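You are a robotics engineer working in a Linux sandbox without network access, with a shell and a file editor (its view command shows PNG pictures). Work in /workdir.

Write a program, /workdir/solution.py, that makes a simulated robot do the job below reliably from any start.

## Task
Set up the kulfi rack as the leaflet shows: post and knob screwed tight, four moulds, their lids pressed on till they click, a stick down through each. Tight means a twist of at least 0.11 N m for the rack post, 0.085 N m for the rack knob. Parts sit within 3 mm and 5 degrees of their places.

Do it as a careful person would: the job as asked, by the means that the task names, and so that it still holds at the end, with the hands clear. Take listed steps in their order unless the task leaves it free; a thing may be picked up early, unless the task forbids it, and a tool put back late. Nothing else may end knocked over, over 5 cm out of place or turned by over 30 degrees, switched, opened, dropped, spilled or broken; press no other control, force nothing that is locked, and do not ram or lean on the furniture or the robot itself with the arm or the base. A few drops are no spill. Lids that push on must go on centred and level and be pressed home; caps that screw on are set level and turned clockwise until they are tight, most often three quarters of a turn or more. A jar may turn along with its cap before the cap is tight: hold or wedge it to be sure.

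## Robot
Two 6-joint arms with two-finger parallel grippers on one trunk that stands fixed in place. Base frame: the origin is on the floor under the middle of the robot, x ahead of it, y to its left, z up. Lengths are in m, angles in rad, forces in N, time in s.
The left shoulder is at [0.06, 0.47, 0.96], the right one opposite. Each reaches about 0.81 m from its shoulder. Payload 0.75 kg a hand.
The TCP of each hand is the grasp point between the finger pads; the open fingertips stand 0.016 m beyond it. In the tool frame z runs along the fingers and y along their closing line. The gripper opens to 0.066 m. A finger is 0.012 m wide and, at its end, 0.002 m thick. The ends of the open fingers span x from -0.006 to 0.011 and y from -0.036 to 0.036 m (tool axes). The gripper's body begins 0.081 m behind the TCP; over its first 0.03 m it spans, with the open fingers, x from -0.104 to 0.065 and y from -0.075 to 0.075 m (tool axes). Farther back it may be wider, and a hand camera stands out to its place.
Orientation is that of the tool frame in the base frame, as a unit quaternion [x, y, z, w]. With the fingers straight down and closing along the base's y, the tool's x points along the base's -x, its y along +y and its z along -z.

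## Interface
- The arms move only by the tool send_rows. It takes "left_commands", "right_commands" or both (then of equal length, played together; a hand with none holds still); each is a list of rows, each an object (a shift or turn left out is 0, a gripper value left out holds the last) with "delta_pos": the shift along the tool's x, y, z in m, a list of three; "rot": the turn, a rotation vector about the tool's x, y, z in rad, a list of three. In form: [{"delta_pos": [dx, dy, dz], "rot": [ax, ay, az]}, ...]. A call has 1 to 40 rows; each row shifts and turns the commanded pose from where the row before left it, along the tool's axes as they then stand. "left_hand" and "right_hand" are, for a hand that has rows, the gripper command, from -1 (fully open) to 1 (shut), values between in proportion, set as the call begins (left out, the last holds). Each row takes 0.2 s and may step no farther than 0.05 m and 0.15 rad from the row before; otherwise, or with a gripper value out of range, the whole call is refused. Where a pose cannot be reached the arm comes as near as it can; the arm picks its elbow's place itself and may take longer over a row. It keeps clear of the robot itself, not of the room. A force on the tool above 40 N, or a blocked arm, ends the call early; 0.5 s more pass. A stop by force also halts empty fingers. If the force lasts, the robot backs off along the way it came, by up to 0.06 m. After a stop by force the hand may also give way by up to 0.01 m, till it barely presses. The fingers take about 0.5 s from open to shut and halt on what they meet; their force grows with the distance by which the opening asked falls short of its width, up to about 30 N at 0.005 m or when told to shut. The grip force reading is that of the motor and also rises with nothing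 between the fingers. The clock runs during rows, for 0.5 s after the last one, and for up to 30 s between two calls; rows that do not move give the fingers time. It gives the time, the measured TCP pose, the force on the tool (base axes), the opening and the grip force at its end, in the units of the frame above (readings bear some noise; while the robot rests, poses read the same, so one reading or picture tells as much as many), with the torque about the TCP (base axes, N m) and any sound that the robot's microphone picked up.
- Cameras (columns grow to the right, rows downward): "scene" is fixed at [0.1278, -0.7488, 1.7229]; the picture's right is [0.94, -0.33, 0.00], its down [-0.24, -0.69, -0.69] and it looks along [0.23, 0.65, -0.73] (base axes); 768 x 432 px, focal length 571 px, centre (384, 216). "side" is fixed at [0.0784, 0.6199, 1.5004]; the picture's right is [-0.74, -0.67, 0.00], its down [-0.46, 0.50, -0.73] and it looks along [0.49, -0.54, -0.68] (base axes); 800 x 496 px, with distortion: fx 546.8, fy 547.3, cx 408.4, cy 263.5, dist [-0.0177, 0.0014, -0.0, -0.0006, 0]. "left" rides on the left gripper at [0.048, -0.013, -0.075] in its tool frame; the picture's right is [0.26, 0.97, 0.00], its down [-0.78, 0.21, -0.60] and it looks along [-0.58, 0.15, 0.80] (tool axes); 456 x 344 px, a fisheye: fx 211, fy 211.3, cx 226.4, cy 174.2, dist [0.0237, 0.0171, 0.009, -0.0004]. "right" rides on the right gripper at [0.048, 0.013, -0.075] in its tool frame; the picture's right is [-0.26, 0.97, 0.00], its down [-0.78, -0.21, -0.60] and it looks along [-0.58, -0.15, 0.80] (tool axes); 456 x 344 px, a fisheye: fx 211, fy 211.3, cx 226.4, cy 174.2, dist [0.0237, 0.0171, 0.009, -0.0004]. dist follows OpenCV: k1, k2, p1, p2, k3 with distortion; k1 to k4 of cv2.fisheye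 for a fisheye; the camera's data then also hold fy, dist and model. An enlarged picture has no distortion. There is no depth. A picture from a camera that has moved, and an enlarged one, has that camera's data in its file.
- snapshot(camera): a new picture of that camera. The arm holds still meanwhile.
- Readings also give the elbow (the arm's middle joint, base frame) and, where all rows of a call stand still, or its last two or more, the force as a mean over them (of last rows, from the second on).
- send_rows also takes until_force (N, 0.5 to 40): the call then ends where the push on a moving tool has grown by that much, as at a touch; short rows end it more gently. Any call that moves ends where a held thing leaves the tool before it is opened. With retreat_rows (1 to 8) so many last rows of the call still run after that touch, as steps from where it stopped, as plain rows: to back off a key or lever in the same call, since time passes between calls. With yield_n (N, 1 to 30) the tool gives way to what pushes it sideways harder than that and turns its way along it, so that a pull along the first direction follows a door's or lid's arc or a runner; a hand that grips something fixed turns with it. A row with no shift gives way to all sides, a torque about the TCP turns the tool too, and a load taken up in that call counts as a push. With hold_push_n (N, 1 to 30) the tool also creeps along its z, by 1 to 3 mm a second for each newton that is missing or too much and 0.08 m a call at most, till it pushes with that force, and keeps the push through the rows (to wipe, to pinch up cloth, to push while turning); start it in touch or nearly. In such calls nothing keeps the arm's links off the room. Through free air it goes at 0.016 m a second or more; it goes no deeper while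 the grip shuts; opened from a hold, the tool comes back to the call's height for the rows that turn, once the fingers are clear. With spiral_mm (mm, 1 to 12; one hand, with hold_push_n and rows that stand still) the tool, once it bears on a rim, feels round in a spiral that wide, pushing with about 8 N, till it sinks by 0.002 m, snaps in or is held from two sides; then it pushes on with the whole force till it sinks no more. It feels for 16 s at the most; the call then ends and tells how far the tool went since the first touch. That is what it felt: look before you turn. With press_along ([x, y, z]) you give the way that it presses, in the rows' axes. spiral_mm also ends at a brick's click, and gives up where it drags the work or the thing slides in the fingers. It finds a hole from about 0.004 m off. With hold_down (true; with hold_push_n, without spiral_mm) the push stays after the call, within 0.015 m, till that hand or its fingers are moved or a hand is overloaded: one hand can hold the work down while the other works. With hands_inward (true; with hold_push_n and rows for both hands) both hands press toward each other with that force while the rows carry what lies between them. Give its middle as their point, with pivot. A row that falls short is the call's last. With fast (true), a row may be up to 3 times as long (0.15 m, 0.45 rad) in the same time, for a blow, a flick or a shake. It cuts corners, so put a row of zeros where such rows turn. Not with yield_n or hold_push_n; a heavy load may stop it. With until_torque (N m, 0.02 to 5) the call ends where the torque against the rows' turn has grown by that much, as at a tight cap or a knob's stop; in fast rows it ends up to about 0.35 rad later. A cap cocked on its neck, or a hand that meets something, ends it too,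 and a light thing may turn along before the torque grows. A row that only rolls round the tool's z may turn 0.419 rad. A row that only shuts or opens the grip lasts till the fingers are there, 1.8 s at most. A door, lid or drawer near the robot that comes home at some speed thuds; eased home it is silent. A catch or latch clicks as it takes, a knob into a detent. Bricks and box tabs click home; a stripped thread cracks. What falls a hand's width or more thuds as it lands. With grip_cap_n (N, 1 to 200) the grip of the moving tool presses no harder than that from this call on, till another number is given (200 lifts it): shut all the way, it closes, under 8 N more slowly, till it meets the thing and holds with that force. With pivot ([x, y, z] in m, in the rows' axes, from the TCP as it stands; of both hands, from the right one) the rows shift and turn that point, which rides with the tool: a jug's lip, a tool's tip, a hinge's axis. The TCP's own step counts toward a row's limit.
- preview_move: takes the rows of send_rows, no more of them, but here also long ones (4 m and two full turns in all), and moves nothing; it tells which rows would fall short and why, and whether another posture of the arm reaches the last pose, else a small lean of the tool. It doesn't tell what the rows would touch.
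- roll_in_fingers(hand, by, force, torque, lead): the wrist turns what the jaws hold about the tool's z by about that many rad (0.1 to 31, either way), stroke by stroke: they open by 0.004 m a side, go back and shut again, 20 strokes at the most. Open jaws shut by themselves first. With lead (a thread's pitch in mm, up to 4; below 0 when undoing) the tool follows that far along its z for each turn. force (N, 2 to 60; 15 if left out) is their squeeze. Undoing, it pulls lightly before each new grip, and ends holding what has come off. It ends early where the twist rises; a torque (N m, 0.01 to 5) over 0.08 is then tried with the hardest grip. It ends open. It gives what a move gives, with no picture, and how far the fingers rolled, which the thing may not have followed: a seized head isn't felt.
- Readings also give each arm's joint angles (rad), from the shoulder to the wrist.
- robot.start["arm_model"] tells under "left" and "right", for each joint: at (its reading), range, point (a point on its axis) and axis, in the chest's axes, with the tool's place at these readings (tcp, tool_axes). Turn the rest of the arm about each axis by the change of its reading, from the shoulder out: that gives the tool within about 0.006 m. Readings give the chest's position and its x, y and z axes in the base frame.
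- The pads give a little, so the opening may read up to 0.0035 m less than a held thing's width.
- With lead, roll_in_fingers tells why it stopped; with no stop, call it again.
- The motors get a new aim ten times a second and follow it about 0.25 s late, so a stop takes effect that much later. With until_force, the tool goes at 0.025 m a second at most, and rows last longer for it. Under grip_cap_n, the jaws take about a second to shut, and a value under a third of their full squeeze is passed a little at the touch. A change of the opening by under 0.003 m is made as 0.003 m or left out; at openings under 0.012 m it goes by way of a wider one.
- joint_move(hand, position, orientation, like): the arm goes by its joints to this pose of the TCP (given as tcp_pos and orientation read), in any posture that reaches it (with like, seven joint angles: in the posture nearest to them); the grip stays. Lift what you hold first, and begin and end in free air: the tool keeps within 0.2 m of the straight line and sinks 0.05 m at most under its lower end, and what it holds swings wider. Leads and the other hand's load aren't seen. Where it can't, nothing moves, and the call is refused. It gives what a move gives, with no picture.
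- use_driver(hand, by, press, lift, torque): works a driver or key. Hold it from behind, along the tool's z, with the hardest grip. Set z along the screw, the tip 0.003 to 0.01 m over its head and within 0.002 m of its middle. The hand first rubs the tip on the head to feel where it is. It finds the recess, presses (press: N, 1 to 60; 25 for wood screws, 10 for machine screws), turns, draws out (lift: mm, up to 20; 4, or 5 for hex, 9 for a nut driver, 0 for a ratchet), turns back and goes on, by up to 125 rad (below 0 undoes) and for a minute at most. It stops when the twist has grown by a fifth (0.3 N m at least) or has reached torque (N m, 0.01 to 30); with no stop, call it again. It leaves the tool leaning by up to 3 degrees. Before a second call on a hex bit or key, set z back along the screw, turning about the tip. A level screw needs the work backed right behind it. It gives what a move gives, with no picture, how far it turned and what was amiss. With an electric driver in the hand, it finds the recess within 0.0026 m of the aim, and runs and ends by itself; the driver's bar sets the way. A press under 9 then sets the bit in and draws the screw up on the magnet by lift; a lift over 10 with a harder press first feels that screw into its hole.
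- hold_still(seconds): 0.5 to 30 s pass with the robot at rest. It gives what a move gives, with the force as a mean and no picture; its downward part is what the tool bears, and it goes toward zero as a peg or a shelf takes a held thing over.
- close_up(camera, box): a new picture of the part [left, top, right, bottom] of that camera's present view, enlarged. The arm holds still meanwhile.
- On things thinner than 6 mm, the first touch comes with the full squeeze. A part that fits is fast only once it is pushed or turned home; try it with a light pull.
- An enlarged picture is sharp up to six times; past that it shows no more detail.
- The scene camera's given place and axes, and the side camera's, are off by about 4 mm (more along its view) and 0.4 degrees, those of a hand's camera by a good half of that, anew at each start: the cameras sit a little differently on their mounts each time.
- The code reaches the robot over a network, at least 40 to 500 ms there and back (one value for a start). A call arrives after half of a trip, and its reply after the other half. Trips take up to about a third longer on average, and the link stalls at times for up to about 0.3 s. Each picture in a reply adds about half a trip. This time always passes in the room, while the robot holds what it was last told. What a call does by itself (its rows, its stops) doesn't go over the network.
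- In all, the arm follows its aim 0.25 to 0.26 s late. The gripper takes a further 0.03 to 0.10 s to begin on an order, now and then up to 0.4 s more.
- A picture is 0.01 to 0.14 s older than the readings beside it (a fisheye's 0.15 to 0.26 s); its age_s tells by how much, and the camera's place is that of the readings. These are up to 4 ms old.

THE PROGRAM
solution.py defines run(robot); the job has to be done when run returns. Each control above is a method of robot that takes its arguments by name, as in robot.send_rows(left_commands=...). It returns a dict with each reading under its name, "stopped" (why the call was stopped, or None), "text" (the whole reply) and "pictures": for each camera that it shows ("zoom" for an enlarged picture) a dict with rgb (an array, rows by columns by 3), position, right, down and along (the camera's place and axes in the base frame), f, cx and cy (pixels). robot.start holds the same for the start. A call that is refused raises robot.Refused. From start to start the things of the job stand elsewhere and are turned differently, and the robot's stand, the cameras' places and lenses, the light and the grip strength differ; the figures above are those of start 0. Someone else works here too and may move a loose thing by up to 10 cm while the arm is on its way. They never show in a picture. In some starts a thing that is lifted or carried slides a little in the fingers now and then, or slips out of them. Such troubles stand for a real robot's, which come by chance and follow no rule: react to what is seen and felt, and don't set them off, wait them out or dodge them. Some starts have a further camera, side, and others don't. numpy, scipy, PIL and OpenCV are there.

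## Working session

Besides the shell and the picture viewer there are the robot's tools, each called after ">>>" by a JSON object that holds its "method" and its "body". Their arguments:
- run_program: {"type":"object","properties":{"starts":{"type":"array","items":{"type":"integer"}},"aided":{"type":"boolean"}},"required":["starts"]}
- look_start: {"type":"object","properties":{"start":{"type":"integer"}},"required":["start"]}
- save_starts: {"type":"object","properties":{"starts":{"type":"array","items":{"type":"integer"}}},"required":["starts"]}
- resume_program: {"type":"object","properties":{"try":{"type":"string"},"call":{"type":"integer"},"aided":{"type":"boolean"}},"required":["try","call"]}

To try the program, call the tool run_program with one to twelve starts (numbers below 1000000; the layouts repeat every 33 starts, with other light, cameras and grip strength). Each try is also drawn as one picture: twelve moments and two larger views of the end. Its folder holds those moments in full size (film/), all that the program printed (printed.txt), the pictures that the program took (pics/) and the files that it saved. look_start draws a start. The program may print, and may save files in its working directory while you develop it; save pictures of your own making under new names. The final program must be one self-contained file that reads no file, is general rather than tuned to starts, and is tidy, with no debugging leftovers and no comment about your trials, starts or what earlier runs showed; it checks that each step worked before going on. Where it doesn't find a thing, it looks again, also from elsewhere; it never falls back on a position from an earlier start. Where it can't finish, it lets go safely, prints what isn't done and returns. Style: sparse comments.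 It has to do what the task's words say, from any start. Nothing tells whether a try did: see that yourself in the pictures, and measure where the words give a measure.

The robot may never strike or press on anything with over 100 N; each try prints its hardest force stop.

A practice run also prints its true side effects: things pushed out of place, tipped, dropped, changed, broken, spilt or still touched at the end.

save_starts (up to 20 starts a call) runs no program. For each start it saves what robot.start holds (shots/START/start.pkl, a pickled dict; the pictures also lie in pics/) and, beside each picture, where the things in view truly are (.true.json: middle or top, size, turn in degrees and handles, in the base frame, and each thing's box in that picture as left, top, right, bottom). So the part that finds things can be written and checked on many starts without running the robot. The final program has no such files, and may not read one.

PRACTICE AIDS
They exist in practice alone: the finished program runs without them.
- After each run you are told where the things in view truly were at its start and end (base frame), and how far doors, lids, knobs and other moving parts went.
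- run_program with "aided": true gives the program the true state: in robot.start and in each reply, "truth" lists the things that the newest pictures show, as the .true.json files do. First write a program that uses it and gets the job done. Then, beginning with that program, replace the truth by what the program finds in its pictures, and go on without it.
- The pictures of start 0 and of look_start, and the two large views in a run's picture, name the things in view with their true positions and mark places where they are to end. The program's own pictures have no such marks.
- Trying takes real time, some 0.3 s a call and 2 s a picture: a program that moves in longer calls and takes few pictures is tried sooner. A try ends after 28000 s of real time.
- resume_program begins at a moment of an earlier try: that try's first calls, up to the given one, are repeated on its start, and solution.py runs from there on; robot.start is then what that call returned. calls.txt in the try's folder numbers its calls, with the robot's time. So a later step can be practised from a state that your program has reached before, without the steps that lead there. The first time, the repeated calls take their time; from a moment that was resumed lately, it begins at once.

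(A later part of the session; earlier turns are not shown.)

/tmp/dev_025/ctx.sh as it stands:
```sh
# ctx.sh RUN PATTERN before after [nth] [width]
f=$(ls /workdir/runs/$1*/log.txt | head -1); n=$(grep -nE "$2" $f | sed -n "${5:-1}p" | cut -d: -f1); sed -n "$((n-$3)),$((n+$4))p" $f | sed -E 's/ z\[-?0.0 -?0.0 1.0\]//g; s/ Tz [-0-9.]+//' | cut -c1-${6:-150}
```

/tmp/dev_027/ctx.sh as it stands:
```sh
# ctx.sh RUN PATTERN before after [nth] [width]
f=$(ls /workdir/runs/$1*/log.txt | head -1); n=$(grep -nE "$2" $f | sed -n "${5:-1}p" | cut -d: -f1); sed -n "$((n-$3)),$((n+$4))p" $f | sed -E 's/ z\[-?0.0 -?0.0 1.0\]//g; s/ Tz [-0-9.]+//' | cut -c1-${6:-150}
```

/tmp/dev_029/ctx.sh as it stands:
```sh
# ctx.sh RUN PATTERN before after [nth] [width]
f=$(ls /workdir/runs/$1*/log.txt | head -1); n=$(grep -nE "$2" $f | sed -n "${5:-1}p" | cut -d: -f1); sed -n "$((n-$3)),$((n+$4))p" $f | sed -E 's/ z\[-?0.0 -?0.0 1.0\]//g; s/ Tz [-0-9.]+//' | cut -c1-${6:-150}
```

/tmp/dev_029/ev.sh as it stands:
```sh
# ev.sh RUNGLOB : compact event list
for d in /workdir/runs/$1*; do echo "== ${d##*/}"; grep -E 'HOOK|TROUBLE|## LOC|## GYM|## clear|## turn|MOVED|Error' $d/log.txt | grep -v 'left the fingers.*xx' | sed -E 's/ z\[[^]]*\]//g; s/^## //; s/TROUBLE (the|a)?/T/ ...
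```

```bash
cd /workdir; sh dev/ev.sh 029_start1033; sh dev/ev.sh 029_start1036;  sh dev/ev.sh 029_start1038; cat dev/m.py; cat dev/mdl.py dev/plan.py
```

```text
== 029_start1033

LOC lid pic 8 8 @0.258 -0.346 0.753 0 LOST
LOC lid pic 9 10 @0.258 -0.346 0.753 0 err [ 4. -1.  0.] lean 0
clear lid <[273.6 -165.5 742.0]> right <[283.1 -241.6 742.0]> 0.156
HOOK drop mould <[464.3 76.8 969.3]>
T mould has left the fingers
LOC mould pic 68 69 @0.436 0.155 0.775 90 err [ 3. -0. -0.] lean 90
LOC mould pic 69 71 @0.436 0.08 0.775 90 err [ 3. -1. -0.] lean 90
LOC mould pic 71 71 @0.448 0.114 0.786 36 LOST (+10)
T mould is not to be found
LOC mould pic 95 96 @0.436 0.155 0.775 90 err [ 3. -0. -0.] lean 90
LOC mould pic 96 97 @0.436 0.08 0.775 90 err [ 3. -1. -0.] lean 90
LOC mould pic 97 98 @0.448 0.114 0.786 36 LOST (+10)
LOC mould pic 116 117 @0.436 0.155 0.775 90 err [ 3. -0. -0.] lean 90
LOC mould pic 117 119 @0.436 0.08 0.775 90 err [ 4. -1. -0.] lean 90
LOC mould pic 119 120 @0.448 0.114 0.786 36 LOST
LOC mould pic 121 122 @0.445 0.114 0.786 37 LOST (+9)
LOC mould pic 142 143 @0.436 0.155 0.775 90 err [ 3. -0. -0.] lean 90
LOC mould pic 143 145 @0.436 0.08 0.775 90 err [ 4. -1. -0.] lean 90
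LOC mould pic 145 147 @0.445 0.114 0.786 37 LOST (+10)
LOC mould pic 165 166 @0.436 0.155 0.775 90 err [ 3. -0. -0.] lean 90
LOC mould pic 166 167 @0.436 0.08 0.775 90 err [ 4. -1. -0.] lean 90
LOC mould pic 167 168 @0.445 0.114 0.786 37 LOST (+5)
LOC mould pic 180 182 @0.445 0.114 0.786 37 err [ 1.  3. -3.] lean 43
HOOK drop mould <[306.3 -134.4 946.6]>
T mould has left the fingers
LOC mould pic 196 199 @0.311 -0.133 0.804 0 LOST
LOC mould pic 200 201 @0.311 -0.133 0.804 0 err [ 2.  1. -0.] lean 0
HOOK drop lid <[390.2 -155.0 873.9]>
T lid has left the fingers
LOC lid pic 262 263 @0.384 -0.152 0.854 0 err [ 4. -3.  1.] lean 4
== 029_start1036

clear lid <[371.7 -181.4 742.0]> right <[370.5 -255.0 742.0]> 0.147
HOOK drop mould <[299.2 -97.8 956.4]>
T mould has left the fingers
LOC mould pic 65 69 @0.339 -0.13 0.853 82 err [-28.   4.  12.] lean 99
HOOK slide
clear lid <[371.7 -254.5 741.8]> right <[370.5 -295.0 742.0]> 0.0811
HOOK drop lid <[370.6 -294.7 758.6]>
T lid has left the fingers
LOC lid pic 83 84 @0.37 -0.29 0.753 0 err [ 1. -4. -0.] lean 0
T mould is not where it was
LOC mould pic 86 86 @0.338 -0.128 0.853 82 LOST (+10)
T mould is not to be found
LOC mould pic 97 97 @0.337 -0.12 0.853 82 LOST (+10)
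LOC mould pic 108 108 @0.335 -0.114 0.853 82 LOST
== 029_start1038

LOC lid pic 8 9 @0.505 -0.403 0.753 0 err [ 0. -8. -0.] lean 0
clear lid <[292.6 -36.3 742.0]> right <[248.7 -27.0 742.0]> 0.394
HOOK drop lid <[283.6 -29.2 814.1]>
T lid has left the fingers
LOC lid pic 13 14 @0.285 -0.024 0.753 0 err [-1. -5. -0.] lean 0
HOOK drop mould <[339.1 -124.3 935.8]>
T mould has left the fingers
LOC mould pic 75 76 @0.339 -0.117 0.804 0 LOST
LOC mould pic 77 80 @0.339 -0.117 0.804 0 err [-97. 464. -42.] lean 79
HOOK slide
T mould is not where it was
LOC mould pic 108 108 @0.442 -0.119 0.828 1 LOST (+4)
LOC mould pic 113 115 @0.442 -0.119 0.828 1 err [-211.  447.  -61.] lean 82
clear lid <[284.3 -28.7 741.9]> right <[268.6 -247.0 742.0]> 0.491
clear lid <[246.8 -138.6 742.0]> right <[308.5 -347.1 742.0]> 0.697
Tno way to take a mould
LOC mould pic 130 130 @0.408 -0.09 0.828 1 LOST (+10)
T mould is not to be found (+15)
LOC mould pic 164 166 @0.408 -0.09 0.828 1 err [ -15. -209.  -61.] lean 68
T mould is not where it was
LOC mould pic 168 169 @0.408 -0.09 0.828 1 LOST (+3)
LOC mould pic 174 176 @0.408 -0.09 0.828 1 err [-180.  423.  -65.] lean 80
Tno way to take a mould
LOC mould pic 181 181 @0.399 -0.115 0.828 1 LOST (+3)
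LOC mould pic 186 192 @0.399 -0.115 0.828 1 err [ -63. -198.  -56.] lean 92
T mould is not where it was
LOC mould pic 198 198 @0.306 -0.058 0.828 1 LOST (+2)
LOC mould pic 202 207 @0.306 -0.058 0.828 1 err [10. 16. 25.] lean 78
T mould is not where it was
LOC mould pic 209 209 @0.306 -0.058 0.828 1 LOST
# m.py out cols width run:idx ...
import sys,pickle,glob,cv2,numpy as np
sys.path.insert(0,'/workdir/dev'); from mont import mont
cols,w=int(sys.argv[1]),int(sys.argv[2]); ims=[];lab=[];C={}
for a in sys.argv[3:]:
    run,idx=a.split(':'); D=C.setdefault(run,None) or pickle.load(open(glob.glob(f'/workdir/runs/{run}/rec.pkl')[0],'rb')); C[run]=D
    for i in idx.split(','):
        o=i.endswith('o'); i=int(i.rstrip('o')); r=D['rec'][i]; im=cv2.imdecode(r['pic']['rgb'],1); k=w/im.shape[1]; im=cv2.resize(im,None,fx=k,fy=k,interpolation=cv2.INTER_CUBIC)
        if o:
            for u,q in zip((r['uv']+.5)*k-.5,r['w']): cv2.circle(im,(int(u[0]*16),int(u[1]*16)),10,(255,0,0) if q>.5 else (0,0,255),-1,cv2.LINE_AA,4)
        ims.append(im); lab.append(f'{run[9:]}:{i}')
mont(ims,cols,w,'/tmp/a.png',lab)
def turned(stuff, *steps):
    """A lathed part from (z0, z1, r0[, r1]) in millimetres."""
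    return [Cone(stuff, *np.array(step) / 1000) for step in steps]


BOARD_TOP, BOARD_HALF = .742, np.array([.18, .43])
PLATE = .0967
HOLES = [(i * .038, j * .038) for i in (-1, 1) for j in (-1, 1)]
RACK = ([box(STEEL, (-.072, .072), (-.072, .072), (PLATE - .0025, PLATE), holes=HOLES, bore=.0214),
         box(STEEL, (-.072, .072), (-.072, .072), (0, .005)), Cone(STEEL, PLATE, .105, .0025)]
        + [Cone(STEEL, .005, PLATE - .0025, .003, at=(i * .0665, j * .0665)) for i in (-1, 1) for j in (-1, 1)])
# the room that the rack takes up with post, knob and moulds, however it is turned
TOWER = turned(STEEL, (0, 112, 85), (112, 227, 18))
POST = turned(STEEL, (0, 70.3, 6.55), (70.3, 73, 9, 11.2), (73, 97.5, 11.2), (97.5, 100, 11.2, 9.8), (100, 108.5, 2.5))
KNOB = turned(BLACK, (0, 15, 9.9), (15, 25.5, 18), (25.5, 28.5, 18, 11), (28.5, 30, 11, 3))
MOULD = turned(STEEL, (-82.8, 0, 8.1, 20.8), (0, 2.9, 26), (2.9, 14.4, 21.9))
LID = turned(PINK, (0, 9.8, 25.3), (9.8, 14, 24.9), (14, 22.3, 7.3))
STICK = turned(BAMBOO, (0, 135, 2.5))
BOARD = [box(GREEN, (-.18, .18), (-.43, .43), (-.012, 0))]
BLOCKS = [box(WOOD, (-.131, -.099), (.184, .216), (0, .03)), box(WOOD, (.095, .125), (-.3025, -.1625), (0, .04))]
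CRADLES = [box(WOOD, (u - .0045, u + .0045), (v - w, v + w), (0, h))
           for v in .15 + .075 * np.arange(4) for u, w, h in ((-.003, .019, .026), (.0455, .024, .019))]
# how the parts sit in the board's blocks and cradles
STORES = dict(post=[Pose([-.115, .2, 0])], mould=[Pose([.0515, .15 + .075 * i, .033], swing(Z, X)) for i in range(4)],
              stick=[Pose([.11, -.18 - .035 * i, 0]) for i in range(4)])
TABLE = [box(WOOD, (-.2, .42), (-.85, .47), (-.04, -.012))]
BACKDROP = [Hull(OTHER, [(x, y, z) for x, z in ((.222, -.012), (.365, .255), (.42, .255), (.42, -.012)) for y in (-.13, .5)]),
            Cone(OTHER, -.012, .21, .135, at=(.335, -.53)), box(OTHER, (.42, .5), (-1, 1), (-.1, 1))]
STAND = [box(BLACK, (-.25, .183), (-.61, .61), (.78, .84))]


def loft(sections, side=1, out=0):
    """A black solid through the sections (z, x0, x1, y0, y1), in millimetres."""
    return Hull(BLACK, [(x / 1000, side * (y + out) / 1000, z / 1000) for z, x0, x1, *ys in sections for x in (x0, x1) for y in ys])


@lru_cache(None)
def jaws(millimetres):
    return [loft(sections, side, millimetres / 2) for sections in (TIPS, KNUCKLES) for side in (-1, 1)]


def fingers(opening):
    return jaws(round(opening * 4000) / 4)


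TIPS = (16.03, -1.35, 8.43, .06, 2.11), (-20, -14.12, 15.81, 3.54, 17.57)
KNUCKLES = (-19, -15, 17, 3, 19), (-40, -23, 27, 5, 27), (-56, -29, 29, 6, 28), (-80, -29, 29, 6, 28)
PALM = [((-75, -22, 18, -75, 75), (-108, -33, 28, -75, 75)), ((-85, -38, 15, -22, 22), (-140, -38, 25, -22, 22)),
        ((-93, -112, -62, -23, 23), (-135, -112, -30, -23, 23)), ((-72, 45, 67, 2, 24), (-100, 25, 67, 2, 24)),
        ((-135, -40, 40, -40, 40), (-230, -40, 40, -40, 40))]
LINK = turned(BLACK, (0, 300, 35))
# ---------------------------------------------------------------- planning

class Room:
    """What a hand has to keep clear of; the fingertips may come close to the things in floor."""

    def __init__(self, bodies, floor):
        self.all, self.floor = Obstacles(bodies), Obstacles([b for b in bodies if b in floor])
        self.rest = Obstacles([b for b in bodies if b not in floor])

    def gap(self, arm, pose, opening, least=.002):
        tips, *hand = arm.bodies(pose, opening)
        gap = self.all.gap(hand, .014, least)
        if gap > least:
            gap = min(self.rest.gap([tips], gap, least), self.floor.gap([tips], .006) + .0085)
        return gap

    def best(self, arm, poses, opening, lifts=(0, .02, .05), extra=lambda pose: 0, limit=np.inf):
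        """The cheapest of the poses, counting the way down to it, and its cost."""
        strains = [max(arm.strain(pose.lifted(h)) for h in (lifts[0], lifts[-1])) + extra(pose) for pose in poses]
        found = None
        for i in np.argsort(strains):
            cost = strains[i]
            for h in lifts:
                if cost < limit:
                    gap = self.gap(arm, poses[i].lifted(h), opening)
                    cost = max(cost, strains[i] + beyond(-gap, -.014, .005) if gap > .003 else np.inf)
            if cost < limit:
                found, limit = poses[i], cost
        return found, limit if found else np.inf


def route(arm, goal, bodies, opening):
    """Joint angles on a free way to the goal."""
    obstacles, ends = Obstacles(bodies), (arm.pose, goal)
    first, last = (arm.joints(pose)[0] for pose in ends)

    def gap(pose, least=-1):
        load = [arm.part.at(pose @ arm.part.local)] if arm.part else []
        return obstacles.gap(arm.bodies(pose, opening) + load, .045, least)

    spare = [gap(pose) - .003 for pose in ends]
    lift, fold, rng = np.eye(6)[1], np.array([0, -1, 1.2, 0, 0, 0]), np.random.default_rng(0)
    ways = [(first - a * lift, last - b * lift) for a, b in ((0, 0), (.08, .08), (0, .16), (.16, 0), (.16, .16), (.28, .28))]
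    ways += [(first - a * lift, first - a * lift + b * fold, last - a * lift + b * fold, last - a * lift)
             for a in (.1, .25) for b in (.3, .6)]
    backs = [[arm.joints(end.shifted(d))[0] for d in (Z * .05 - end.z * .05, Z * .12 - end.z * .1)] for end in ends]
    ways += [(a, b) for a in backs[0] for b in backs[1]] + [(*backs[0], *backs[1][::-1])]
    for a, b, share in rng.uniform(0, [.3, .3, 1], (25, 3)):
        middle = first + share * (last - first) - .3 * lift + rng.normal(0, [.25, .2, .3, .2, .3, .2])
        ways.append((first - a * lift, np.clip(middle, [-2, -.9, .3, -2.7, .25, -2.8], [2, 1.3, 2.5, 2.7, 2.05, 2.8]), last - b * lift))
    ways = [way for way in ways if all(q[2] >= min(first[2], last[2], .5) for q in way)]
    for (margin, growth), way in product(((.04, .3), (.02, .15), (.01, .03))[not arm.part:], ways):
        path = arm.sweep(first, *way, last)
        for q in sorted(path, key=lambda q: rng.random()):
            pose = arm.chain(q)[0]
            need = min(margin, *(s + growth * np.linalg.norm(pose.p - end.p) for s, end in zip(spare, ends)))
            if gap(pose, need) < need:
                break
        else:
            return path
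    log('no way', spare, obstacles.nearest, first, last)  #D
    return None
```

```bash
cd /workdir; sh dev/ctx.sh 029_start1038 "HOOK drop mould" 1 60 1 190 | grep -v '^ \. ' | head -70; python3 dev/m.py 3 456 029_start1038:75,76,77,78,79,80
```

```text
## HOOK drop mould <[339.1 -124.3 935.8] z[0.016 0.004 1.0]>
TROUBLE the mould has left the fingers
  go miss [-1 -1 -3 3 10 1] q [-0.21 -0.3 1.92 0.01 1.34 -0.04]
watch right True False
  go miss [-4 2 7 2 0 12] q [1.05 0.44 1.67 -0.27 0.89 1.11]
pic 75 r  [-2.2 -1 1.9] [0.3 0 0] 803 0.61
  refine 1 mould <[420.6 223.5 775.0] z[1.0 -0.001 -0.0]> (-0.07) 0.238 (0.00409)
  refine 1 mould <[420.4 297.9 775.0] z[1.0 -0.001 0.0]> (-0.24) 0.24 (0)
  found mould 0.19 <[428.8 104.9 767.4] z[0.978 -0.001 0.208]>
  found mould 0.16 <[447.1 -344.9 767.4] z[0.904 0.374 0.208]>
  found mould 0.133 <[382.2 182.6 767.4] z[-0.904 -0.374 0.208]>
  found mould 0.0471 <[379.5 -154.3 863.6] z[0.407 -0.889 0.21]>
  found mould 0.0439 <[380.5 -161.6 863.6] z[0.217 0.954 0.208]>
  found mould 0.0431 <[373.3 -154.1 863.6] z[-0.936 -0.288 0.205]>
  refine 1 mould <[337.4 -123.3 835.2] z[-0.037 -0.005 0.999]> (0.53) 0.0595 (0.451)
watch right True False
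  go miss [0 0 4 -7 4 -1] q [0.89 0.51 1.24 0 1.39 1.31]
pic 76 r  [-0.3 -0.7 -0.2] [0 -0.1 0.1] 923 0.63
  refine 2 mould <[337.4 -122.7 834.5] z[-0.032 -0.004 0.999]> (0.36) 0.0899 (0.436 0.315)
  refine 1 mould <[384.8 -58.9 839.4] z[-0.045 0.017 0.999]> (0.05) 0.161 (0.199)
  refine 1 mould <[401.0 -166.4 835.0] z[0.207 -0.068 0.976]> (0.06) 0.184 (0.139)
## LOC mould pic 75 76 true (((0.339 -0.117 0.804) 0)) LOST
watch right True False
  go miss [-1 -3 3 -6 -1 9] q [1.07 0.34 1.49 0 1.31 -0.79]
pic 77 r  [0.3 0.2 1.1] [0.3 -0.3 0] 833 0.64
  refine 1 mould <[420.2 222.0 775.0] z[1.0 -0.0 0.0]> (-0.17) 0.232 (0.0207)
  refine 1 mould <[419.8 297.4 775.0] z[1.0 -0.001 0.0]> (-0.06) 0.227 (0.0325)
  found mould 0.509 <[227.2 340.2 767.4] z[-0.97 0.128 0.208]>
  refine 1 mould <[277.0 332.0 776.0] z[0.955 -0.154 0.255]> (0.42 0.45 0.2 0.4 0.43 0.35) -0.115 (0.912)
watch right True True
pic 78 r  [0 0 0] [0 0 0] 839 0.63
  refine 2 mould <[216.5 348.7 767.3] z[-0.987 0.079 0.137]> (0.45 0.36 0.08 0.12 0.45 0.34) -0.138 (0.957 0.934)
  found mould 0.407 <[248.9 339.0 767.4] z[0.978 -0.001 0.208]>
  refine 1 mould <[207.6 341.7 770.6] z[-0.982 -0.025 0.188]> (0.37 0.48 0.25 0.21 0.36 0.34) -0.14 (0.958)
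watch right True True
pic 79 r  [0 0 0] [0 0 0] 832 0.64
  refine 2 mould <[208.4 345.4 768.9] z[-0.98 -0.046 0.195]> (0.29 0.46 0.28 0.44 0.35 0.41) -0.138 (0.957 0.934)
  found mould 0.299 <[269.2 340.1 767.4] z[-0.97 0.128 0.208]>
  found mould 0.0341 <[418.9 -157.2 863.7] z[0.934 0.288 0.211]>
  found mould 0.034 <[373.4 -76.6 863.5] z[0.716 -0.665 0.211]>
  found mould 0.0333 <[368.1 -72.8 863.5] z[-0.865 0.458 0.205]>
  refine 1 mould <[336.5 -125.1 836.2] z[-0.027 0.011 1.0]> (0.37) 0.125 (0.287)
watch right True False
  go miss [1 -3 5 3 0 -4] q [0.45 0.08 2.11 0.91 0.74 -1.6]
pic 80 r  [-1.5 -0.8 0.5] [0 -0.2 -0.1] 916 0.59
  refine 2 mould <[337.3 -124.2 835.7] z[-0.012 -0.038 0.999]> (0.41) 0.0719 (0.273 0.567)
  refine 1 mould <[386.0 -62.8 837.7] z[0.06 0.068 0.996]> (-0.04) 0.218 (0.0544)
  refine 1 mould <[404.9 -167.7 839.4] z[-0.018 0.007 1.0]> (0) 0.175 (0.162)
## LOC mould pic 77 80 true (((0.339 -0.117 0.804) 0)) err [-97. 464. -42.] lean 79
plan Mould left 0.987 ((1.7 l) (1.6 l))
  go miss [2 -2 0 -7 -1 -1] q [-0.42 0.9 1.25 -0.65 1.22 -0.02]
```

View /tmp/a.png

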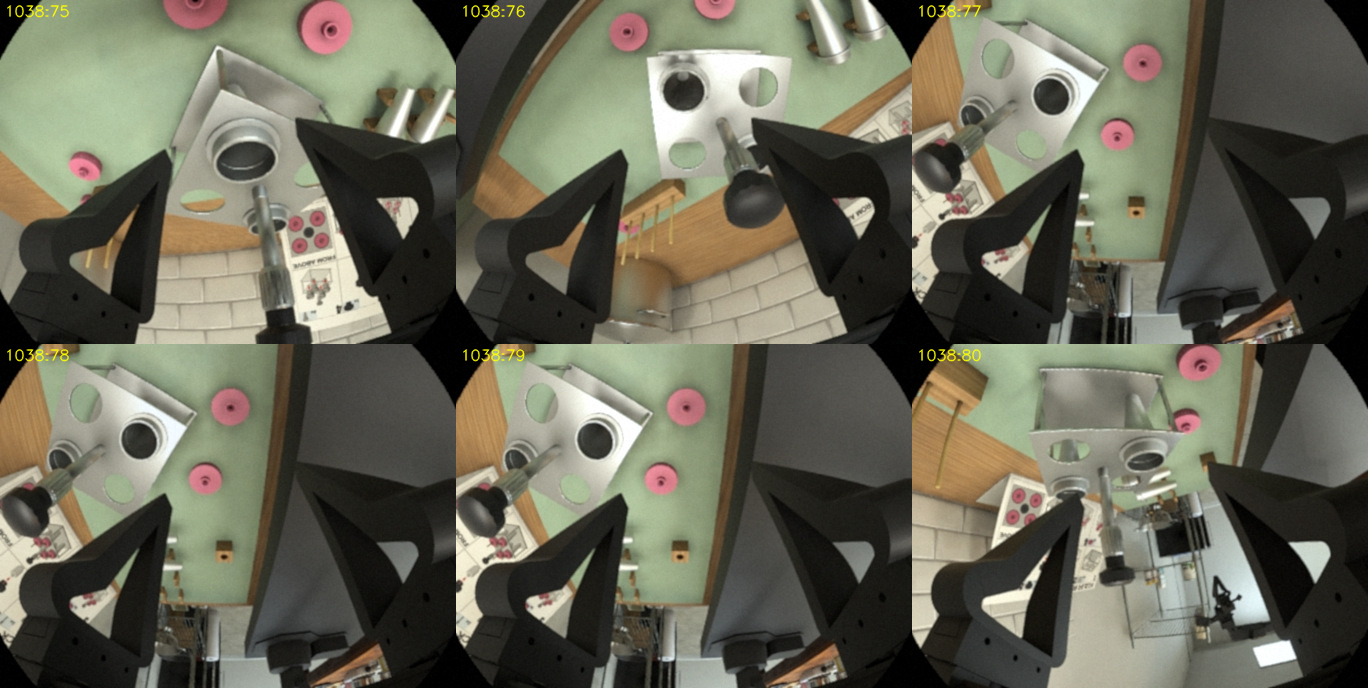

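```bash
cd /workdir; for d in runs/02[3-9]_*; do awk -v d=${d##*/} '/HOOK|GYM/{h=NR} /TROUBLE.*(left the fingers|turned in the)/{ if(NR-h>6 || !h) print d, $0, "|", prev} /^ \. /{prev=substr($0,1,70)}' $d/log.txt; done | cut -c1-170; sed -n 1,140p dev/vis.py | grep -n "" | sed -n 60,140p
```

```text
025_start1 TROUBLE the post has turned in the fingers |  . 159 l send 36 [376.5 -108.3 970.4] lag [-1 4 -12] F [-7 17 -3] Tz -
025_start1 TROUBLE the mould has left the fingers |  . 644 l send 25 [513.4 103.6 937.3] lag [115 138 -43] F [1 1 0] Tz -0
025_start13 TROUBLE the post has turned in the fingers |  . 199 l send 11 [352.5 -16.5 820] lag [-6 9 -35] F [-1 -1 -8] Tz 0.14
025_start13 TROUBLE the post has turned in the fingers |  . 258 l send 5 [364.9 -115.2 956.3] lag [0 3 -10] F [-4 17 2] Tz 0.27
025_start4 TROUBLE the lid has turned in the fingers |  . 822 r send 21 [309.9 -125.5 882.3] lag [3 4 -5] F [2 -2 8] Tz 0.19 
025_start4 TROUBLE the stick has turned in the fingers |  . 1196 r send 12 [417.9 -243.9 818.2] lag [-5 -1 -17] F [9 3 -8] Tz -
025_start42 TROUBLE the lid has left the fingers |  . 933 r send 24 [465.4 -135.8 1048] lag [31 -61 126] F [-5 -5 -4] Tz 
025_start62 TROUBLE the knob has turned in the fingers |  . 285 l send 12 [625.9 216.2 815.1] lag [-6 3 -30] F [10 -5 -9] Tz -0
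025_start62 TROUBLE the mould has left the fingers |  . 756 l send 28 [488.5 80.8 845.6] lag [157 118 -120] F [-5 2 -1] Tz 
025_start62 TROUBLE the stick has left the fingers |  . 1691 l send 12 [334.9 409.7 798.5] lag [-7 -1 -11] F [0 0 -9] Tz 0.
025_start7 TROUBLE the stick has turned in the fingers |  . 1278 r send 36 [309.6 -163.3 1018] lag [-2 -1 -4] F [-5 -3 3] Tz 0.
025_start7 TROUBLE the stick has turned in the fingers |  . 1285 r send 22 [611.9 -238.8 808] lag [-1 2 -1] F [-7 0 8] Tz 0.35 
027_start1018 TROUBLE the mould has left the fingers |  . 481 l send 11 [435.1 277.1 838.7] lag [-7 3 -22] F [-2 0 -1] Tz 0.0
028_start1 TROUBLE the stick has left the fingers |  . 188 r send 11 [431 -329.2 810.4] lag [-5 0 -15] F [-2 0 1] Tz -0.09
029_start1023 TROUBLE the mould has left the fingers |  . 728 l send 28 [541.2 133.8 847.6] lag [211 207 -140] F [0 0 0] Tz 0
029_start1030 TROUBLE the lid has turned in the fingers |  . 897 r send 11 [293.4 -126.5 923.1] lag [-2 -5 -18] F [0 0 -7] Tz 0.
60:        return self.shifted(unit(Z - self.R[:, 1] * self.R[2, 1]) * height)
61:
62:    def twisted(self, t):
63:        return Pose(self.p + t[:3], rot(t[3:]) @ self.R)
64:
65:    def twist_to(self, other):
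66:        return np.r_[other.p - self.p, rotvec(other.R @ self.R.T)]
67:
68:    def toward(self, other, share):
69:        return self.twisted(share * self.twist_to(other))
70:
71:
72:# ---------------------------------------------------------------- shapes
73:
74:OTHER, GREEN, STEEL, WOOD, PINK, BLACK, BAMBOO = range(7)
75:# log(R/G), log(B/G) and weighted log brightness, all against the green board
76:TINT = np.array([[.15, .08, 0], [0, 0, 0], [.11, .11, 0], [.32, -.18, -.04], [.56, .29, -.04], [.11, .11, -.38],
77:                 [.29, -.32, -.06]])
78:
79:
80:def ring(z, r, at=(0, 0)):
81:    a = np.linspace(0, 2 * np.pi, int(np.clip(r * 6000 + .4, 24, 130)), endpoint=False)
82:    return (np.c_[at[0] + r * np.cos(a), at[1] + r * np.sin(a), 0 * a + z],
83:            np.c_[-np.sin(a), np.cos(a), 0 * a])
84:
85:
86:def segment(a, b):
87:    n = int(np.clip(np.linalg.norm(b - a) / .001 + .4, 3, 200))
88:    return a + (b - a) * ((np.arange(n) + .5) / n)[:, None], np.tile(unit(b - a), (n, 1))
89:
90:
91:def joined(lines):
92:    return [np.vstack(part) for part in zip(*lines)]
93:
94:
95:class Cone:
96:    """A frustum along z."""
97:
98:    def __init__(self, stuff, z0, z1, r0, r1=None, at=(0, 0)):
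99:        self.stuff, self.z0, self.z1, self.r0, self.r1 = stuff, z0, z1, r0, r1 or r0
100:        self.at, self.slope = np.array([*at, 0]), (self.r1 - r0) / (z1 - z0)
101:        self.rims = [ring(z0, r0, at), ring(z1, self.r1, at)]
102:        self.centre, self.radius = self.at + Z * (z0 + z1) / 2, np.hypot((z1 - z0) / 2, max(r0, self.r1))
103:        rings = np.linspace([z0, r0], [z1, self.r1], min(int((z1 - z0) / .005), 30) + 2)
104:        self.points = np.vstack([ring(z, r, at)[0][::6] for z, r in rings])
105:
106:    def edges(self, eye):
107:        e = eye - self.at
108:        c = (self.r0 + self.slope * (e[2] - self.z0)) / (np.hypot(e[0], e[1]) + 1e-9)
109:        lines = list(self.rims)
110:        for side in (-1, 1) if abs(c) < 1 else ():
111:            a = np.arctan2(e[1], e[0]) + side * np.arccos(c)
112:            u = np.array([np.cos(a), np.sin(a), 0])
113:            lines.append(segment(self.at + u * self.r0 + Z * self.z0, self.at + u * self.r1 + Z * self.z1))
114:        return joined(lines)
115:
116:    def hit(self, eye, d):
117:        e = eye - self.at
118:        ta, tb = (self.z0 - e[2]) / d[:, 2], (self.z1 - e[2]) / d[:, 2]
119:        t0, t1 = np.maximum(np.minimum(ta, tb), 0), np.maximum(ta, tb)
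120:        r, dr = self.r0 + self.slope * (e[2] - self.z0), self.slope * d[:, 2]
121:        a, b, c = (d[:, :2] ** 2).sum(1) - dr ** 2, d[:, :2] @ e[:2] - r * dr, e[:2] @ e[:2] - r * r
122:        disc = b * b - a * c
123:        t = (-b - np.sqrt(np.abs(disc))) / (a + 1e-15)
124:        t = np.where((disc > 0) & (t > t0), t, np.inf)
125:        t = np.where((a * t0 + 2 * b) * t0 + c < 0, t0, t)
126:        return np.where(t < t1, t, np.inf)
127:
128:    def gap(self, P):
129:        P = P - self.at
130:        z = np.clip(P[:, 2], self.z0, self.z1)
131:        out = np.c_[np.hypot(P[:, 0], P[:, 1]) - self.r0 - self.slope * (z - self.z0),
132:                    np.maximum(self.z0 - P[:, 2], P[:, 2] - self.z1)]
133:        return np.linalg.norm(np.maximum(out, 0), axis=1) + np.minimum(out.max(1), 0)
134:
135:
136:class Hull:
137:    """A convex solid; with holes, a thin plate in the xy plane."""
138:
139:    def __init__(self, stuff, points, holes=(), bore=0.):
140:        self.stuff, self.holes, self.bore = stuff, np.array(holes).reshape(-1, 2), bore
```

```bash
cd /workdir; sed -n 140,489p dev/vis.py
```

```text
        self.stuff, self.holes, self.bore = stuff, np.array(holes).reshape(-1, 2), bore
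        hull = ConvexHull(points)
        self.planes, P = np.unique(hull.equations.round(7), axis=0), hull.points
        creases = {tuple(sorted(np.delete(hull.simplices[i], k))) for i, near in enumerate(hull.neighbors)
                   for k, j in enumerate(near) if hull.equations[i, :3] @ hull.equations[j, :3] < .95}
        lines = [segment(P[i], P[j]) for i, j in sorted(creases)]
        lines += [ring(z, bore, at) for at in self.holes for z in (P[:, 2].min(), P[:, 2].max())]
        self.lines, self.centre = joined(lines), (P.min(0) + P.max(0)) / 2
        self.radius, self.points = np.linalg.norm(P - self.centre, axis=1).max(), np.vstack([P, self.lines[0][::5]])

    def edges(self, eye):
        return self.lines

    def hit(self, eye, d):
        rate = d @ self.planes[:, :3].T + 1e-14
        t = -(self.planes[:, :3] @ eye + self.planes[:, 3]) / rate
        t0, t1 = np.where(rate < 0, t, 0).max(1), np.where(rate > 0, t, np.inf).min(1)
        solid = (t0 < t1) & (t1 > 0)
        for at in self.holes:
            solid &= np.maximum(*(np.linalg.norm(eye[:2] + s[:, None] * d[:, :2] - at, axis=1)
                                  for s in (t0, t1))) > self.bore
        return np.where(solid, t0, np.inf)

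    def gap(self, P):
        gap = (P @ self.planes[:, :3].T + self.planes[:, 3]).max(1)
        for at in self.holes:
            gap = np.maximum(gap, self.bore - np.linalg.norm(P[:, :2] - at, axis=1))
        return gap


def box(stuff, xs, ys, zs, **holes):
    return Hull(stuff, [(x, y, z) for x in xs for y in ys for z in zs], **holes)


class Body:
    """Pieces at a pose, which may ride on another body."""
    lost = False

    def __init__(self, name, pieces, pose=Pose(), carrier=None):
        self.name, self.pieces, self.local, self.carrier = name, pieces, pose, carrier

    @property
    def pose(self):
        return self.carrier.pose @ self.local if self.carrier else self.local

    @pose.setter
    def pose(self, pose):
        self.local = self.carrier.pose.inv @ pose if self.carrier else pose

    def ride(self, carrier):
        pose, self.carrier = self.pose, carrier
        self.pose = pose

    def follows(self, other):
        return self is other or bool(self.carrier) and self.carrier.follows(other)

    def at(self, pose):
        return Body(self.name, self.pieces, pose)

    @property
    def points(self):
        return self.pose @ np.vstack([piece.points for piece in self.pieces])


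class Obstacles:
    def __init__(self, bodies):
        self.pieces = [(body.pose.inv, piece, body.pose @ piece.points) for body in bodies for piece in body.pieces]
        self.names = [body.name for body in bodies for _ in body.pieces]  #D
        self.centres = np.array([body.pose @ piece.centre for body in bodies for piece in body.pieces])
        self.radii = np.array([piece.radius for _, piece, _ in self.pieces])

    def gap(self, bodies, enough=.02, least=-1):
        """The clearance of the bodies; it is only worked out between least and enough."""
        gap = enough
        for body in bodies:
            centres = body.pose @ [piece.centre for piece in body.pieces]
            radii, back = np.array([piece.radius for piece in body.pieces]), body.pose.inv
            rough = np.linalg.norm(self.centres[:, None] - centres, axis=2) - self.radii[:, None] - radii
            for i in np.flatnonzero(rough.min(1) < gap):
                into, other, points = self.pieces[i]
                near = [p for p, g in zip(body.pieces, other.gap(into @ centres) - radii) if g < gap]
                if near:
                    found = other.gap(into @ (body.pose @ np.vstack([p.points for p in near]))).min()
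                    if other.radius < .15:
                        found = min(found, *(p.gap(back @ points).min() for p in near))
                    if found < gap: self.nearest = self.names[i]  #D
                    gap = min(gap, found)
                    if gap < least:
                        return gap
        return gap


def cast(bodies, eye, rays):
    """Distance, material and body index of what each ray meets first."""
    far, stuff, which = np.full(len(rays), 9.), np.full(len(rays), OTHER), np.full(len(rays), -1)
    for i, body in enumerate(bodies):
        back = body.pose.inv
        e, d = back @ eye, rays @ back.R.T + 1e-12
        for piece in body.pieces:
            c = piece.centre - e
            near = np.flatnonzero(c @ c - (d @ c) ** 2 < piece.radius ** 2)
            if len(near):
                t = piece.hit(e, d[near])
                first = t < far[near]
                near = near[first]
                far[near], stuff[near], which[near] = t[first], piece.stuff, i
    return far, stuff, which


# ---------------------------------------------------------------- pictures

class View:
    def __init__(self, pic):
        axes = np.array([pic['right'], pic['down'], pic['along']], float).T
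        self.read = Pose(pic['position'], Rotation.from_matrix(axes).as_matrix())
        self.f = np.array([pic['f'], pic.get('fy', pic['f'])])
        self.c = np.array([pic['cx'], pic['cy']]) - .5
        self.fisheye = pic.get('model') == 'fisheye'
        k = np.array(pic.get('dist', np.zeros(4)), float)
        self.k = np.r_[k[3::-1] if self.fisheye else k[1::-1], 1]
        self.rgb = cv2.GaussianBlur(np.asarray(pic['rgb'], np.float32), (0, 0), .6)
        self.size = np.array(self.rgb.shape[1::-1])
        L = np.log(self.rgb + 10)
        self.tint = np.dstack([L[..., 0] - L[..., 1], L[..., 2] - L[..., 1], .3 * L[..., 1]])
        greenish = (self.tint[..., :2] @ [1, .75] < -.13) & (self.tint[..., 0] < .03) & (self.rgb[..., 1] > 90)
        self.board = np.median(self.tint[greenish], 0) if greenish.sum() > 200 else np.array([-.1, -.2, 1.55])

    def px(self, Q):
        """Pixels of points given in the camera's frame."""
        r = np.hypot(Q[..., 0], Q[..., 1]) + 1e-12
        t = np.arctan2(r, Q[..., 2])
        t = np.minimum(t, 1.7) if self.fisheye else np.tan(np.minimum(t, 1.2))
        return Q[..., :2] * (t * np.polyval(self.k, t * t) / r)[..., None] * self.f + self.c

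    def rays(self, uv):
        n = (np.asarray(uv, float) - self.c) / self.f
        t = d = np.hypot(n[..., 0], n[..., 1]) + 1e-12
        for _ in range(10):
            t = .4 * t + .6 * d / np.polyval(self.k, t * t)
        t = t if self.fisheye else np.arctan(t)
        return np.concatenate([n * (np.sin(t) / d)[..., None], np.cos(t)[..., None]], -1)

    def shows(self, uv, margin=2):
        inside = ((uv >= margin) & (uv < self.size - 1 - margin)).all(-1)
        return inside & (np.linalg.norm(uv - self.c, axis=-1) < 236) if self.fisheye else inside

    def likeness(self, uv, stuff):
        """How much the picture looks like that material at these pixels, from 0 to 1."""
        u, v = np.clip(np.round(uv), 0, self.size - 1).astype(int).T
        tint = np.minimum(self.tint[v, u] - self.board, [1, 1, 0])
        if stuff == BAMBOO:
            return np.clip(tint @ [-4.6, -8, 0], 0, 1) * np.clip(tint[:, 0] / .12, 0, 1)
        worth = np.exp(-(((tint[:, None] - TINT[GREEN:BAMBOO]) * [1, 1, .6]) ** 2).sum(2) / .005) + 1e-300
        return worth[:, stuff - 1] / worth.sum(1)

    def sample(self, image, uv):
        return cv2.remap(image, uv.astype(np.float32), None, cv2.INTER_CUBIC, borderMode=cv2.BORDER_REPLICATE)


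class Outline:
    """The visible outlines of some bodies in one view, and the picture's edges across them."""
    STEP = .5

    def __init__(self, view, camera, bodies, traced, reach):
        eye, found = camera.p, []
        for i in traced:
            body = bodies[i]
            P, T = joined([piece.edges(body.pose.inv @ eye) for piece in body.pieces])
            found.append((body.pose @ P, T @ body.pose.R.T, np.full((len(P), 1), i)))
        P, T, owner = joined(found)
        Q = camera.inv @ P
        uv = view.px(Q)
        keep = np.flatnonzero(view.shows(uv, 4))
        keep = keep[cast(bodies, eye, unit(P[keep] - eye))[0] > np.linalg.norm(Q[keep], axis=1) - .001]
        along = view.px(Q[keep] + 1e-5 * T[keep] @ camera.R) - uv[keep]
        normal = unit(along)[:, ::-1] * [1, -1]
        (da, a, ia), (db, b, ib) = (cast(bodies, eye, view.rays(uv[keep] + s * normal) @ camera.R.T) for s in (-.4, .4))
        outline = ((ia != ib) | (a != b) | (np.abs(da - db) > .005)) & ~((a == BLACK) & (b == BLACK))
        chosen = np.flatnonzero(outline)
        chosen = chosen[np.unique((uv[keep][chosen] // 3) @ [1, 4096], return_index=True)[1]]
        keep, normal = keep[chosen], normal[chosen]
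        (da, a, _), (db, b, _) = (cast(bodies, eye, view.rays(uv[keep] + s * normal) @ camera.R.T) for s in (-2, 2))
        by_hand = ((a == BLACK) & (da < db + .08)) | ((b == BLACK) & (db < da + .08))
        clear = ~by_hand | np.array([bodies[i].pieces[0].stuff == BLACK for i in owner[keep, 0]], bool)
        keep, normal, a, b = keep[clear], normal[clear], a[clear], b[clear]
        self.P, self.owner, self.uv = P[keep], owner[keep, 0], uv[keep]
        self.keep = keep  #D
        # pixels across the outline for each metre that a point moves
        self.gain = np.stack([((view.px(Q[keep] + 1e-6 * e) - self.uv) * normal).sum(1) for e in camera.R], 1) * 1e6
        self.offsets = np.arange(-reach - 2, reach + 2.1, self.STEP)
        if not len(keep):
            self.score = self.place = np.zeros((0, len(self.offsets)))
            return
        grid = self.uv[:, None] + self.offsets[:, None] * normal[:, None]
        side = normal[:, None, ::-1] * [1, -1]
        rgb, tint = (sum(view.sample(image, grid + s * side) for s in (-1, 0, 1)) / 3 for image in (view.rgb, view.tint))
        slope = np.linalg.norm(np.gradient(rgb, self.STEP, axis=1), axis=2)
        before, after = np.roll(slope, 1, 1), np.roll(slope, -1, 1)
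        peak = (slope > before) & (slope >= after) & view.shows(grid)
        peak[:, :4] = peak[:, -4:] = False
        self.place = self.offsets + self.STEP * .5 * peak * (after - before) / (np.abs(before + after - 2 * slope) + 1e-6)
        expected = TINT[a] - TINT[b]
        match = ((np.roll(tint, 4, 1) - np.roll(tint, -4, 1)) @ expected[..., None])[..., 0]
        match = np.clip(1.05 * match / ((expected ** 2).sum(1)[:, None] + 1e-9), 0, 1)
        match[(a == b) | (a == OTHER) | (b == OTHER) | np.isin([a, b], (WOOD, BAMBOO)).all(0)] = .5
        match = np.maximum(match, .5 * ((a == STEEL) | (b == STEEL))[:, None])
        strength = slope / (rgb.mean(2) + 40)
        self.score = peak * match * strength ** 2 / (strength ** 2 + .05 ** 2)


class Fit:
    """Refines poses against the edges in some shots, each a (view, camera, bodies); a camera is a Body without pieces.

    free maps cameras and bodies, carriers first, to matrices whose columns are the twists of one standard deviation.
    """

    def __init__(self, shots, free, traced):
        self.shots, self.free, (_, self.camera, self.bodies) = shots, free, shots[0]
        self.traced = [i for i, body in enumerate(self.bodies) if body in traced]
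        self.origin = {body: body.local for body in free}
        ends = np.cumsum([0] + [A.shape[1] for A in free.values()])
        self.span = {body: slice(*ends[i:i + 2]) for i, body in enumerate(free)}
        self.x, self.cov = np.zeros(ends[-1]), np.eye(ends[-1])
        self.search()
        for reach, blurs in ((7, (3, 2, 1.5)), (4, (1.5, 1, .8)), (3, (.9, .7, .6))):
            self.trace(reach)
            self.settle(blurs)

    def place(self, x):
        self.x = x
        for body, A in self.free.items():
            body.local = self.origin[body]
            body.pose = body.pose.twisted(A @ x[self.span[body]])

    def trace(self, reach):
        outlines = [Outline(view, camera.pose, bodies, self.traced, reach) for view, camera, bodies in self.shots]
        self.outlines = outlines  #D
        P, gain, self.owner, self.score, self.where = (np.concatenate([getattr(outline, name) for outline in outlines])
                                                       for name in ('P', 'gain', 'owner', 'score', 'place'))
        self.shot = np.repeat(range(len(outlines)), [len(outline.P) for outline in outlines])
        self.offsets, self.J = outlines[0].offsets, np.zeros((len(P), len(self.x)))
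        for body, A in self.free.items():
            sign = (np.array([other.follows(body) for other in self.bodies], float)[self.owner]
                    - np.array([camera is body for _, camera, _ in self.shots])[self.shot])
            self.J[:, self.span[body]] = sign[:, None] * np.c_[gain, np.cross(P - body.pose.p, gain)] @ A

    def search(self):
        self.trace(1)
        if len(self.J) < 8:
            return
        spread = np.percentile(np.linalg.norm(self.J, axis=1), 80)
        if spread < 1.2:
            return
        self.trace(int(min(3.5 * spread + 3, 60)))
        pick = np.arange(0, len(self.J), 1 + len(self.J) // 400)
        J, rng = self.J[pick], np.random.default_rng(0)
        mean, cov = np.zeros(len(self.x)), 1.5 * np.eye(len(self.x))
        for blur in np.geomspace(max(spread / 3, 1.5), 1.5, 5) / Outline.STEP:
            field = gaussian_filter1d(maximum_filter1d(self.score[pick], 2 * int(blur) + 1, axis=1), blur / 2, axis=1)
            field[:, [0, -1]] = field.mean(1, keepdims=True)
            tries = rng.multivariate_normal(mean, cov, 1500)
            cell = np.clip((tries @ J.T - self.offsets[0]) / Outline.STEP + .5, 0, len(self.offsets) - 1).astype(int)
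            worth = field[np.arange(len(J)), cell].mean(1) - .004 * (tries ** 2).sum(1)
            best = tries[np.argsort(-worth)[:40]]
            mean, cov = best[:12].mean(0), 1.5 * np.atleast_2d(np.cov(best.T)) + 1e-6 * np.eye(len(mean))
        self.place(mean)

    def settle(self, blurs):
        step = np.zeros(len(self.x))
        for blur in np.repeat(blurs, 3):
            miss = self.where - (self.J @ step)[:, None]
            w = self.score ** 2 * np.exp(-.5 * (miss / blur) ** 2)
            miss = (w * miss).sum(1) / (w.sum(1) + 1e-12)
            weight = w.sum(1) / (w.sum(1) + .08)
            Jw = self.J.T * weight / (1.6 * blur) ** 2
            self.cov = np.linalg.inv(Jw @ self.J + np.eye(len(step)))
            step = step + self.cov @ (Jw @ miss - self.x - step)
        self.weight = weight
        self.miss = miss  #D
        self.place(self.x + step)

    def seen(self, body):
        """The share of the body's outline that the pictures bear out."""
        weights = [self.weight[(self.owner == self.bodies.index(body)) & (self.shot == i)] for i in range(len(self.shots))]
        return np.mean([mine.sum() / (len(mine) + 4) for mine in weights])

    def belies(self, body, least):
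        return (self.owner == self.bodies.index(body)).sum() > 40 and self.seen(body) < least

    def covariance(self, body):
        A, s = self.free[body], self.span[body]
        return A @ self.cov[s, s] @ A.T


class Sight(namedtuple('Sight', 'view camera hands')):
    """A view with its camera's pose and the robot's own parts as they stood."""

    def find(self, P, bodies, steep=-1):
        """Which of the points are in sight, with the sine of the look down at them at least steep, and their pixels."""
        uv, way = self.view.px(self.camera.inv @ P), P - self.camera.p
        i = np.flatnonzero(self.view.shows(uv) & (unit(way) @ -Z > steep))
        i = i[cast(bodies + self.hands, self.camera.p, unit(way[i]))[0] > np.linalg.norm(way[i], axis=1)]
        return i, uv[i]


class Chart:
    """A grid over the bench on which the colours in some sights are gathered; the known bodies hide parts of it."""

    def __init__(self, sights, bodies, origin, xs, ys, cell=.003, steep=.4):
        self.sights, self.bodies, self.cell, self.origin, self.steep, self.layers = sights, bodies, cell, origin, steep, {}
        self.grid = np.stack(np.meshgrid(np.arange(*xs, cell), np.arange(*ys, cell), [0.], indexing='ij'), -1)[:, :, 0]

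    def layer(self, height, stuff):
        """The likeness to a material at that height, and whether it could be seen."""
        if (height, stuff) not in self.layers:
            P = self.origin @ (self.grid.reshape(-1, 3) + Z * height)
            total, weight = np.zeros((2, len(P)))
            for sight in self.sights:
                i, uv = sight.find(P, self.bodies, self.steep)
                behind = cast(self.bodies + sight.hands, sight.camera.p, unit(P[i] - sight.camera.p))[1]
                new = np.linalg.norm(TINT[behind] - TINT[stuff], axis=1) > .06
                i, uv = i[new], uv[new]
                near = np.linalg.norm(P[i] - sight.camera.p, axis=1) ** -3
                total[i] += sight.view.likeness(uv, stuff) * near
                weight[i] += near
            self.layers[height, stuff] = [a.reshape(self.grid.shape[:2]).astype(np.float32)
                                          for a in (total / (weight + 1e-9), weight > 0)]
        return self.layers[height, stuff]

    def match(self, body, heights, rim):
        """How well the body fits at each cell: its cross-sections have its colour, a rim round them has not."""
        n = int((np.linalg.norm(body.points[:, :2], axis=1).max() + rim) / self.cell) + 1
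        P = np.mgrid[-n:n + 1, -n:n + 1, :1].reshape(3, -1).T * self.cell
        score = 0
        for height in heights:
            gap = np.min([piece.gap(body.pose.inv @ (P + Z * height)) for piece in body.pieces], 0).reshape(2 * n + 1, -1)
            for sign, kernel in (1, gap < .0005), (-1, (gap > .004) & (gap < rim)):
                like, seen = (cv2.filter2D(image, -1, kernel / max(kernel.sum(), 1), borderType=cv2.BORDER_CONSTANT)
                              for image in self.layer(height, body.pieces[0].stuff))
                score = score + sign * like / (seen * .7 + .3) / len(heights)
        return score

    def best(self, body, rests, heights, count=1, rim=.012):
        """The best matches as (score, pose) for a body that rests in one of these ways, no two in one place."""
        scores, found = np.array([self.match(body.at(rest), heights, rim) for rest in rests]), []
        for _ in range(count):
            k, i, j = np.unravel_index(scores.argmax(), scores.shape)
            found.append((scores[k, i, j], self.origin @ rests[k].shifted(self.grid[i, j])))
            scores[:, np.linalg.norm(self.grid - self.grid[i, j], axis=2) < .042] = -1
        return found
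```

```bash
cd /workdir; grep -nE "turn over|LOC lid|at grasp|refine . lid" runs/029_start1030/log.txt | awk -F: '$1>700' | sed -n '/LOC lid pic 157/,/LOC lid pic 187/p' | cut -c1-210 | head -50; python3 dev/m.py 4 380 029_start1030:165,167,168,169,170,171,185,186
```

```text
748:## LOC lid pic 157 158 true (((0.293 -0.124 0.858) 23)) err [ 6. -2. -7.] lean 172
756:at grasp [0 -0.67 -0.22 0.06 2.16 -3.11]
761:## turn over <[335.8 -265.5 819.3] z[-0.125 0.971 -0.205]> <[336.3 -268.6 819.3] z[-0.132 0.93 -0.342]>
773:  refine 1 lid <[338.6 -302.1 742.0] z[0.0 0.0 1.0]> (0.71) -0.134 (0.936)
778:  refine 2 lid <[337.4 -300.2 742.3] z[0.0 0.0 1.0]> (0.74) -0.16 (1 1)
779:  refine 1 lid <[338.1 -303.3 739.2] z[-0.002 0.017 1.0]> (0.78) -0.131 (0.936)
780:  refine 2 lid <[340.1 -302.1 758.6] z[-0.304 0.13 -0.944]> (0.73 0.75 0.7 0.74 0.72 0.79 0.78 0.76 0.72 0.76 0.73 0.73 0.76 0.72 0.7 0.64 0.72 0.74 0.57 0.62 0.41 0.43 0.27 0.45 0.48 0.35) -0.0504 (0.964 0
781:## LOC lid pic 163 164 true (((0.332 -0.297 0.753) 180)) err [ 5. -4. -5.] lean 161
789:at grasp [-0.1 -0.5 0.5 0.1 7 -2.8]
793:## turn over <[354.3 -305.6 784.8] z[0.002 0.98 0.2]> <[354.6 -303.9 792.2] z[-0.011 0.866 -0.5]>
805:  refine 1 lid <[358.4 -261.8 741.9] z[-0.0 0.0 1.0]> (0.72) -0.134 (0.936)
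810:  refine 2 lid <[358.8 -264.1 742.5] z[-0.0 0.0 1.0]> (0.79) -0.16 (1 1)
811:## LOC lid pic 169 170 true (((0.352 -0.258 0.753) 180)) err [ 7. -6.  0.] lean 0
816:  refine 1 lid <[357.1 -263.3 742.3] z[-0.0 -0.0 1.0]> (0.59)
821:at grasp [-0.23 0.47 0.34 -0.43 -0.1 2.27]
831:  refine 1 lid <[358.3 -263.4 741.9] z[-0.0 -0.0 1.0]> (0.68) -0.134 (0.936)
836:  refine 2 lid <[358.5 -260.6 742.1] z[-0.0 0.0 1.0]> (0.76) -0.16 (1 1)
837:## LOC lid pic 173 174 true (((0.352 -0.258 0.753) 180)) err [ 6. -3.  0.] lean 0
842:  refine 1 lid <[359.4 -264.6 742.4] z[-0.0 0.0 1.0]> (0.64)
847:at grasp [0.63 -0.6 -0.27 -0.9 -1.87 -2.37]
857:  refine 1 lid <[360.0 -263.6 742.1] z[0.0 -0.0 1.0]> (0.76) -0.16 (1)
862:  refine 2 lid <[358.6 -259.4 742.5] z[-0.0 -0.0 1.0]> (0.77) -0.16 (1 1)
863:## LOC lid pic 177 178 true (((0.352 -0.258 0.753) 180)) err [ 7. -1.  0.] lean 0
868:  refine 1 lid <[355.7 -262.7 742.4] z[0.0 -0.0 1.0]> (0.61)
873:at grasp [-0.01 -0.76 -0.03 -2.26 -0.98 -2.47]
883:  refine 1 lid <[359.9 -264.1 741.9] z[-0.0 -0.0 1.0]> (0.71) -0.134 (0.936)
888:  refine 2 lid <[358.1 -260.6 742.2] z[-0.0 0.0 1.0]> (0.73) -0.16 (1 1)
889:  refine 1 lid <[359.5 -263.0 738.5] z[-0.026 0.015 1.0]> (0.77) -0.128 (0.936)
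890:  refine 2 lid <[357.8 -262.3 762.7] z[0.032 -0.084 -0.996]> (0.74 0.91) -0.152 (0.989 0.989)
891:## LOC lid pic 181 182 true (((0.352 -0.258 0.753) 180)) err [ 6. -5. -1.] lean 175
899:at grasp [0.14 -0.47 0.35 -2.65 0.41 -1.77]
903:## turn over <[375.5 -265.0 797.9] z[-0.098 0.923 0.372]> <[375.1 -267.9 805.6] z[-0.071 0.937 -0.342]>
915:  refine 1 lid <[378.1 -211.1 741.9] z[0.0 0.0 1.0]> (0.74) -0.134 (0.936)
920:  refine 2 lid <[380.4 -212.0 742.5] z[0.0 0.0 1.0]> (0.77) -0.16 (1 1)
921:## LOC lid pic 187 188 true (((0.371 -0.207 0.753) 180)) err [ 9. -5.  0.] lean 0
```

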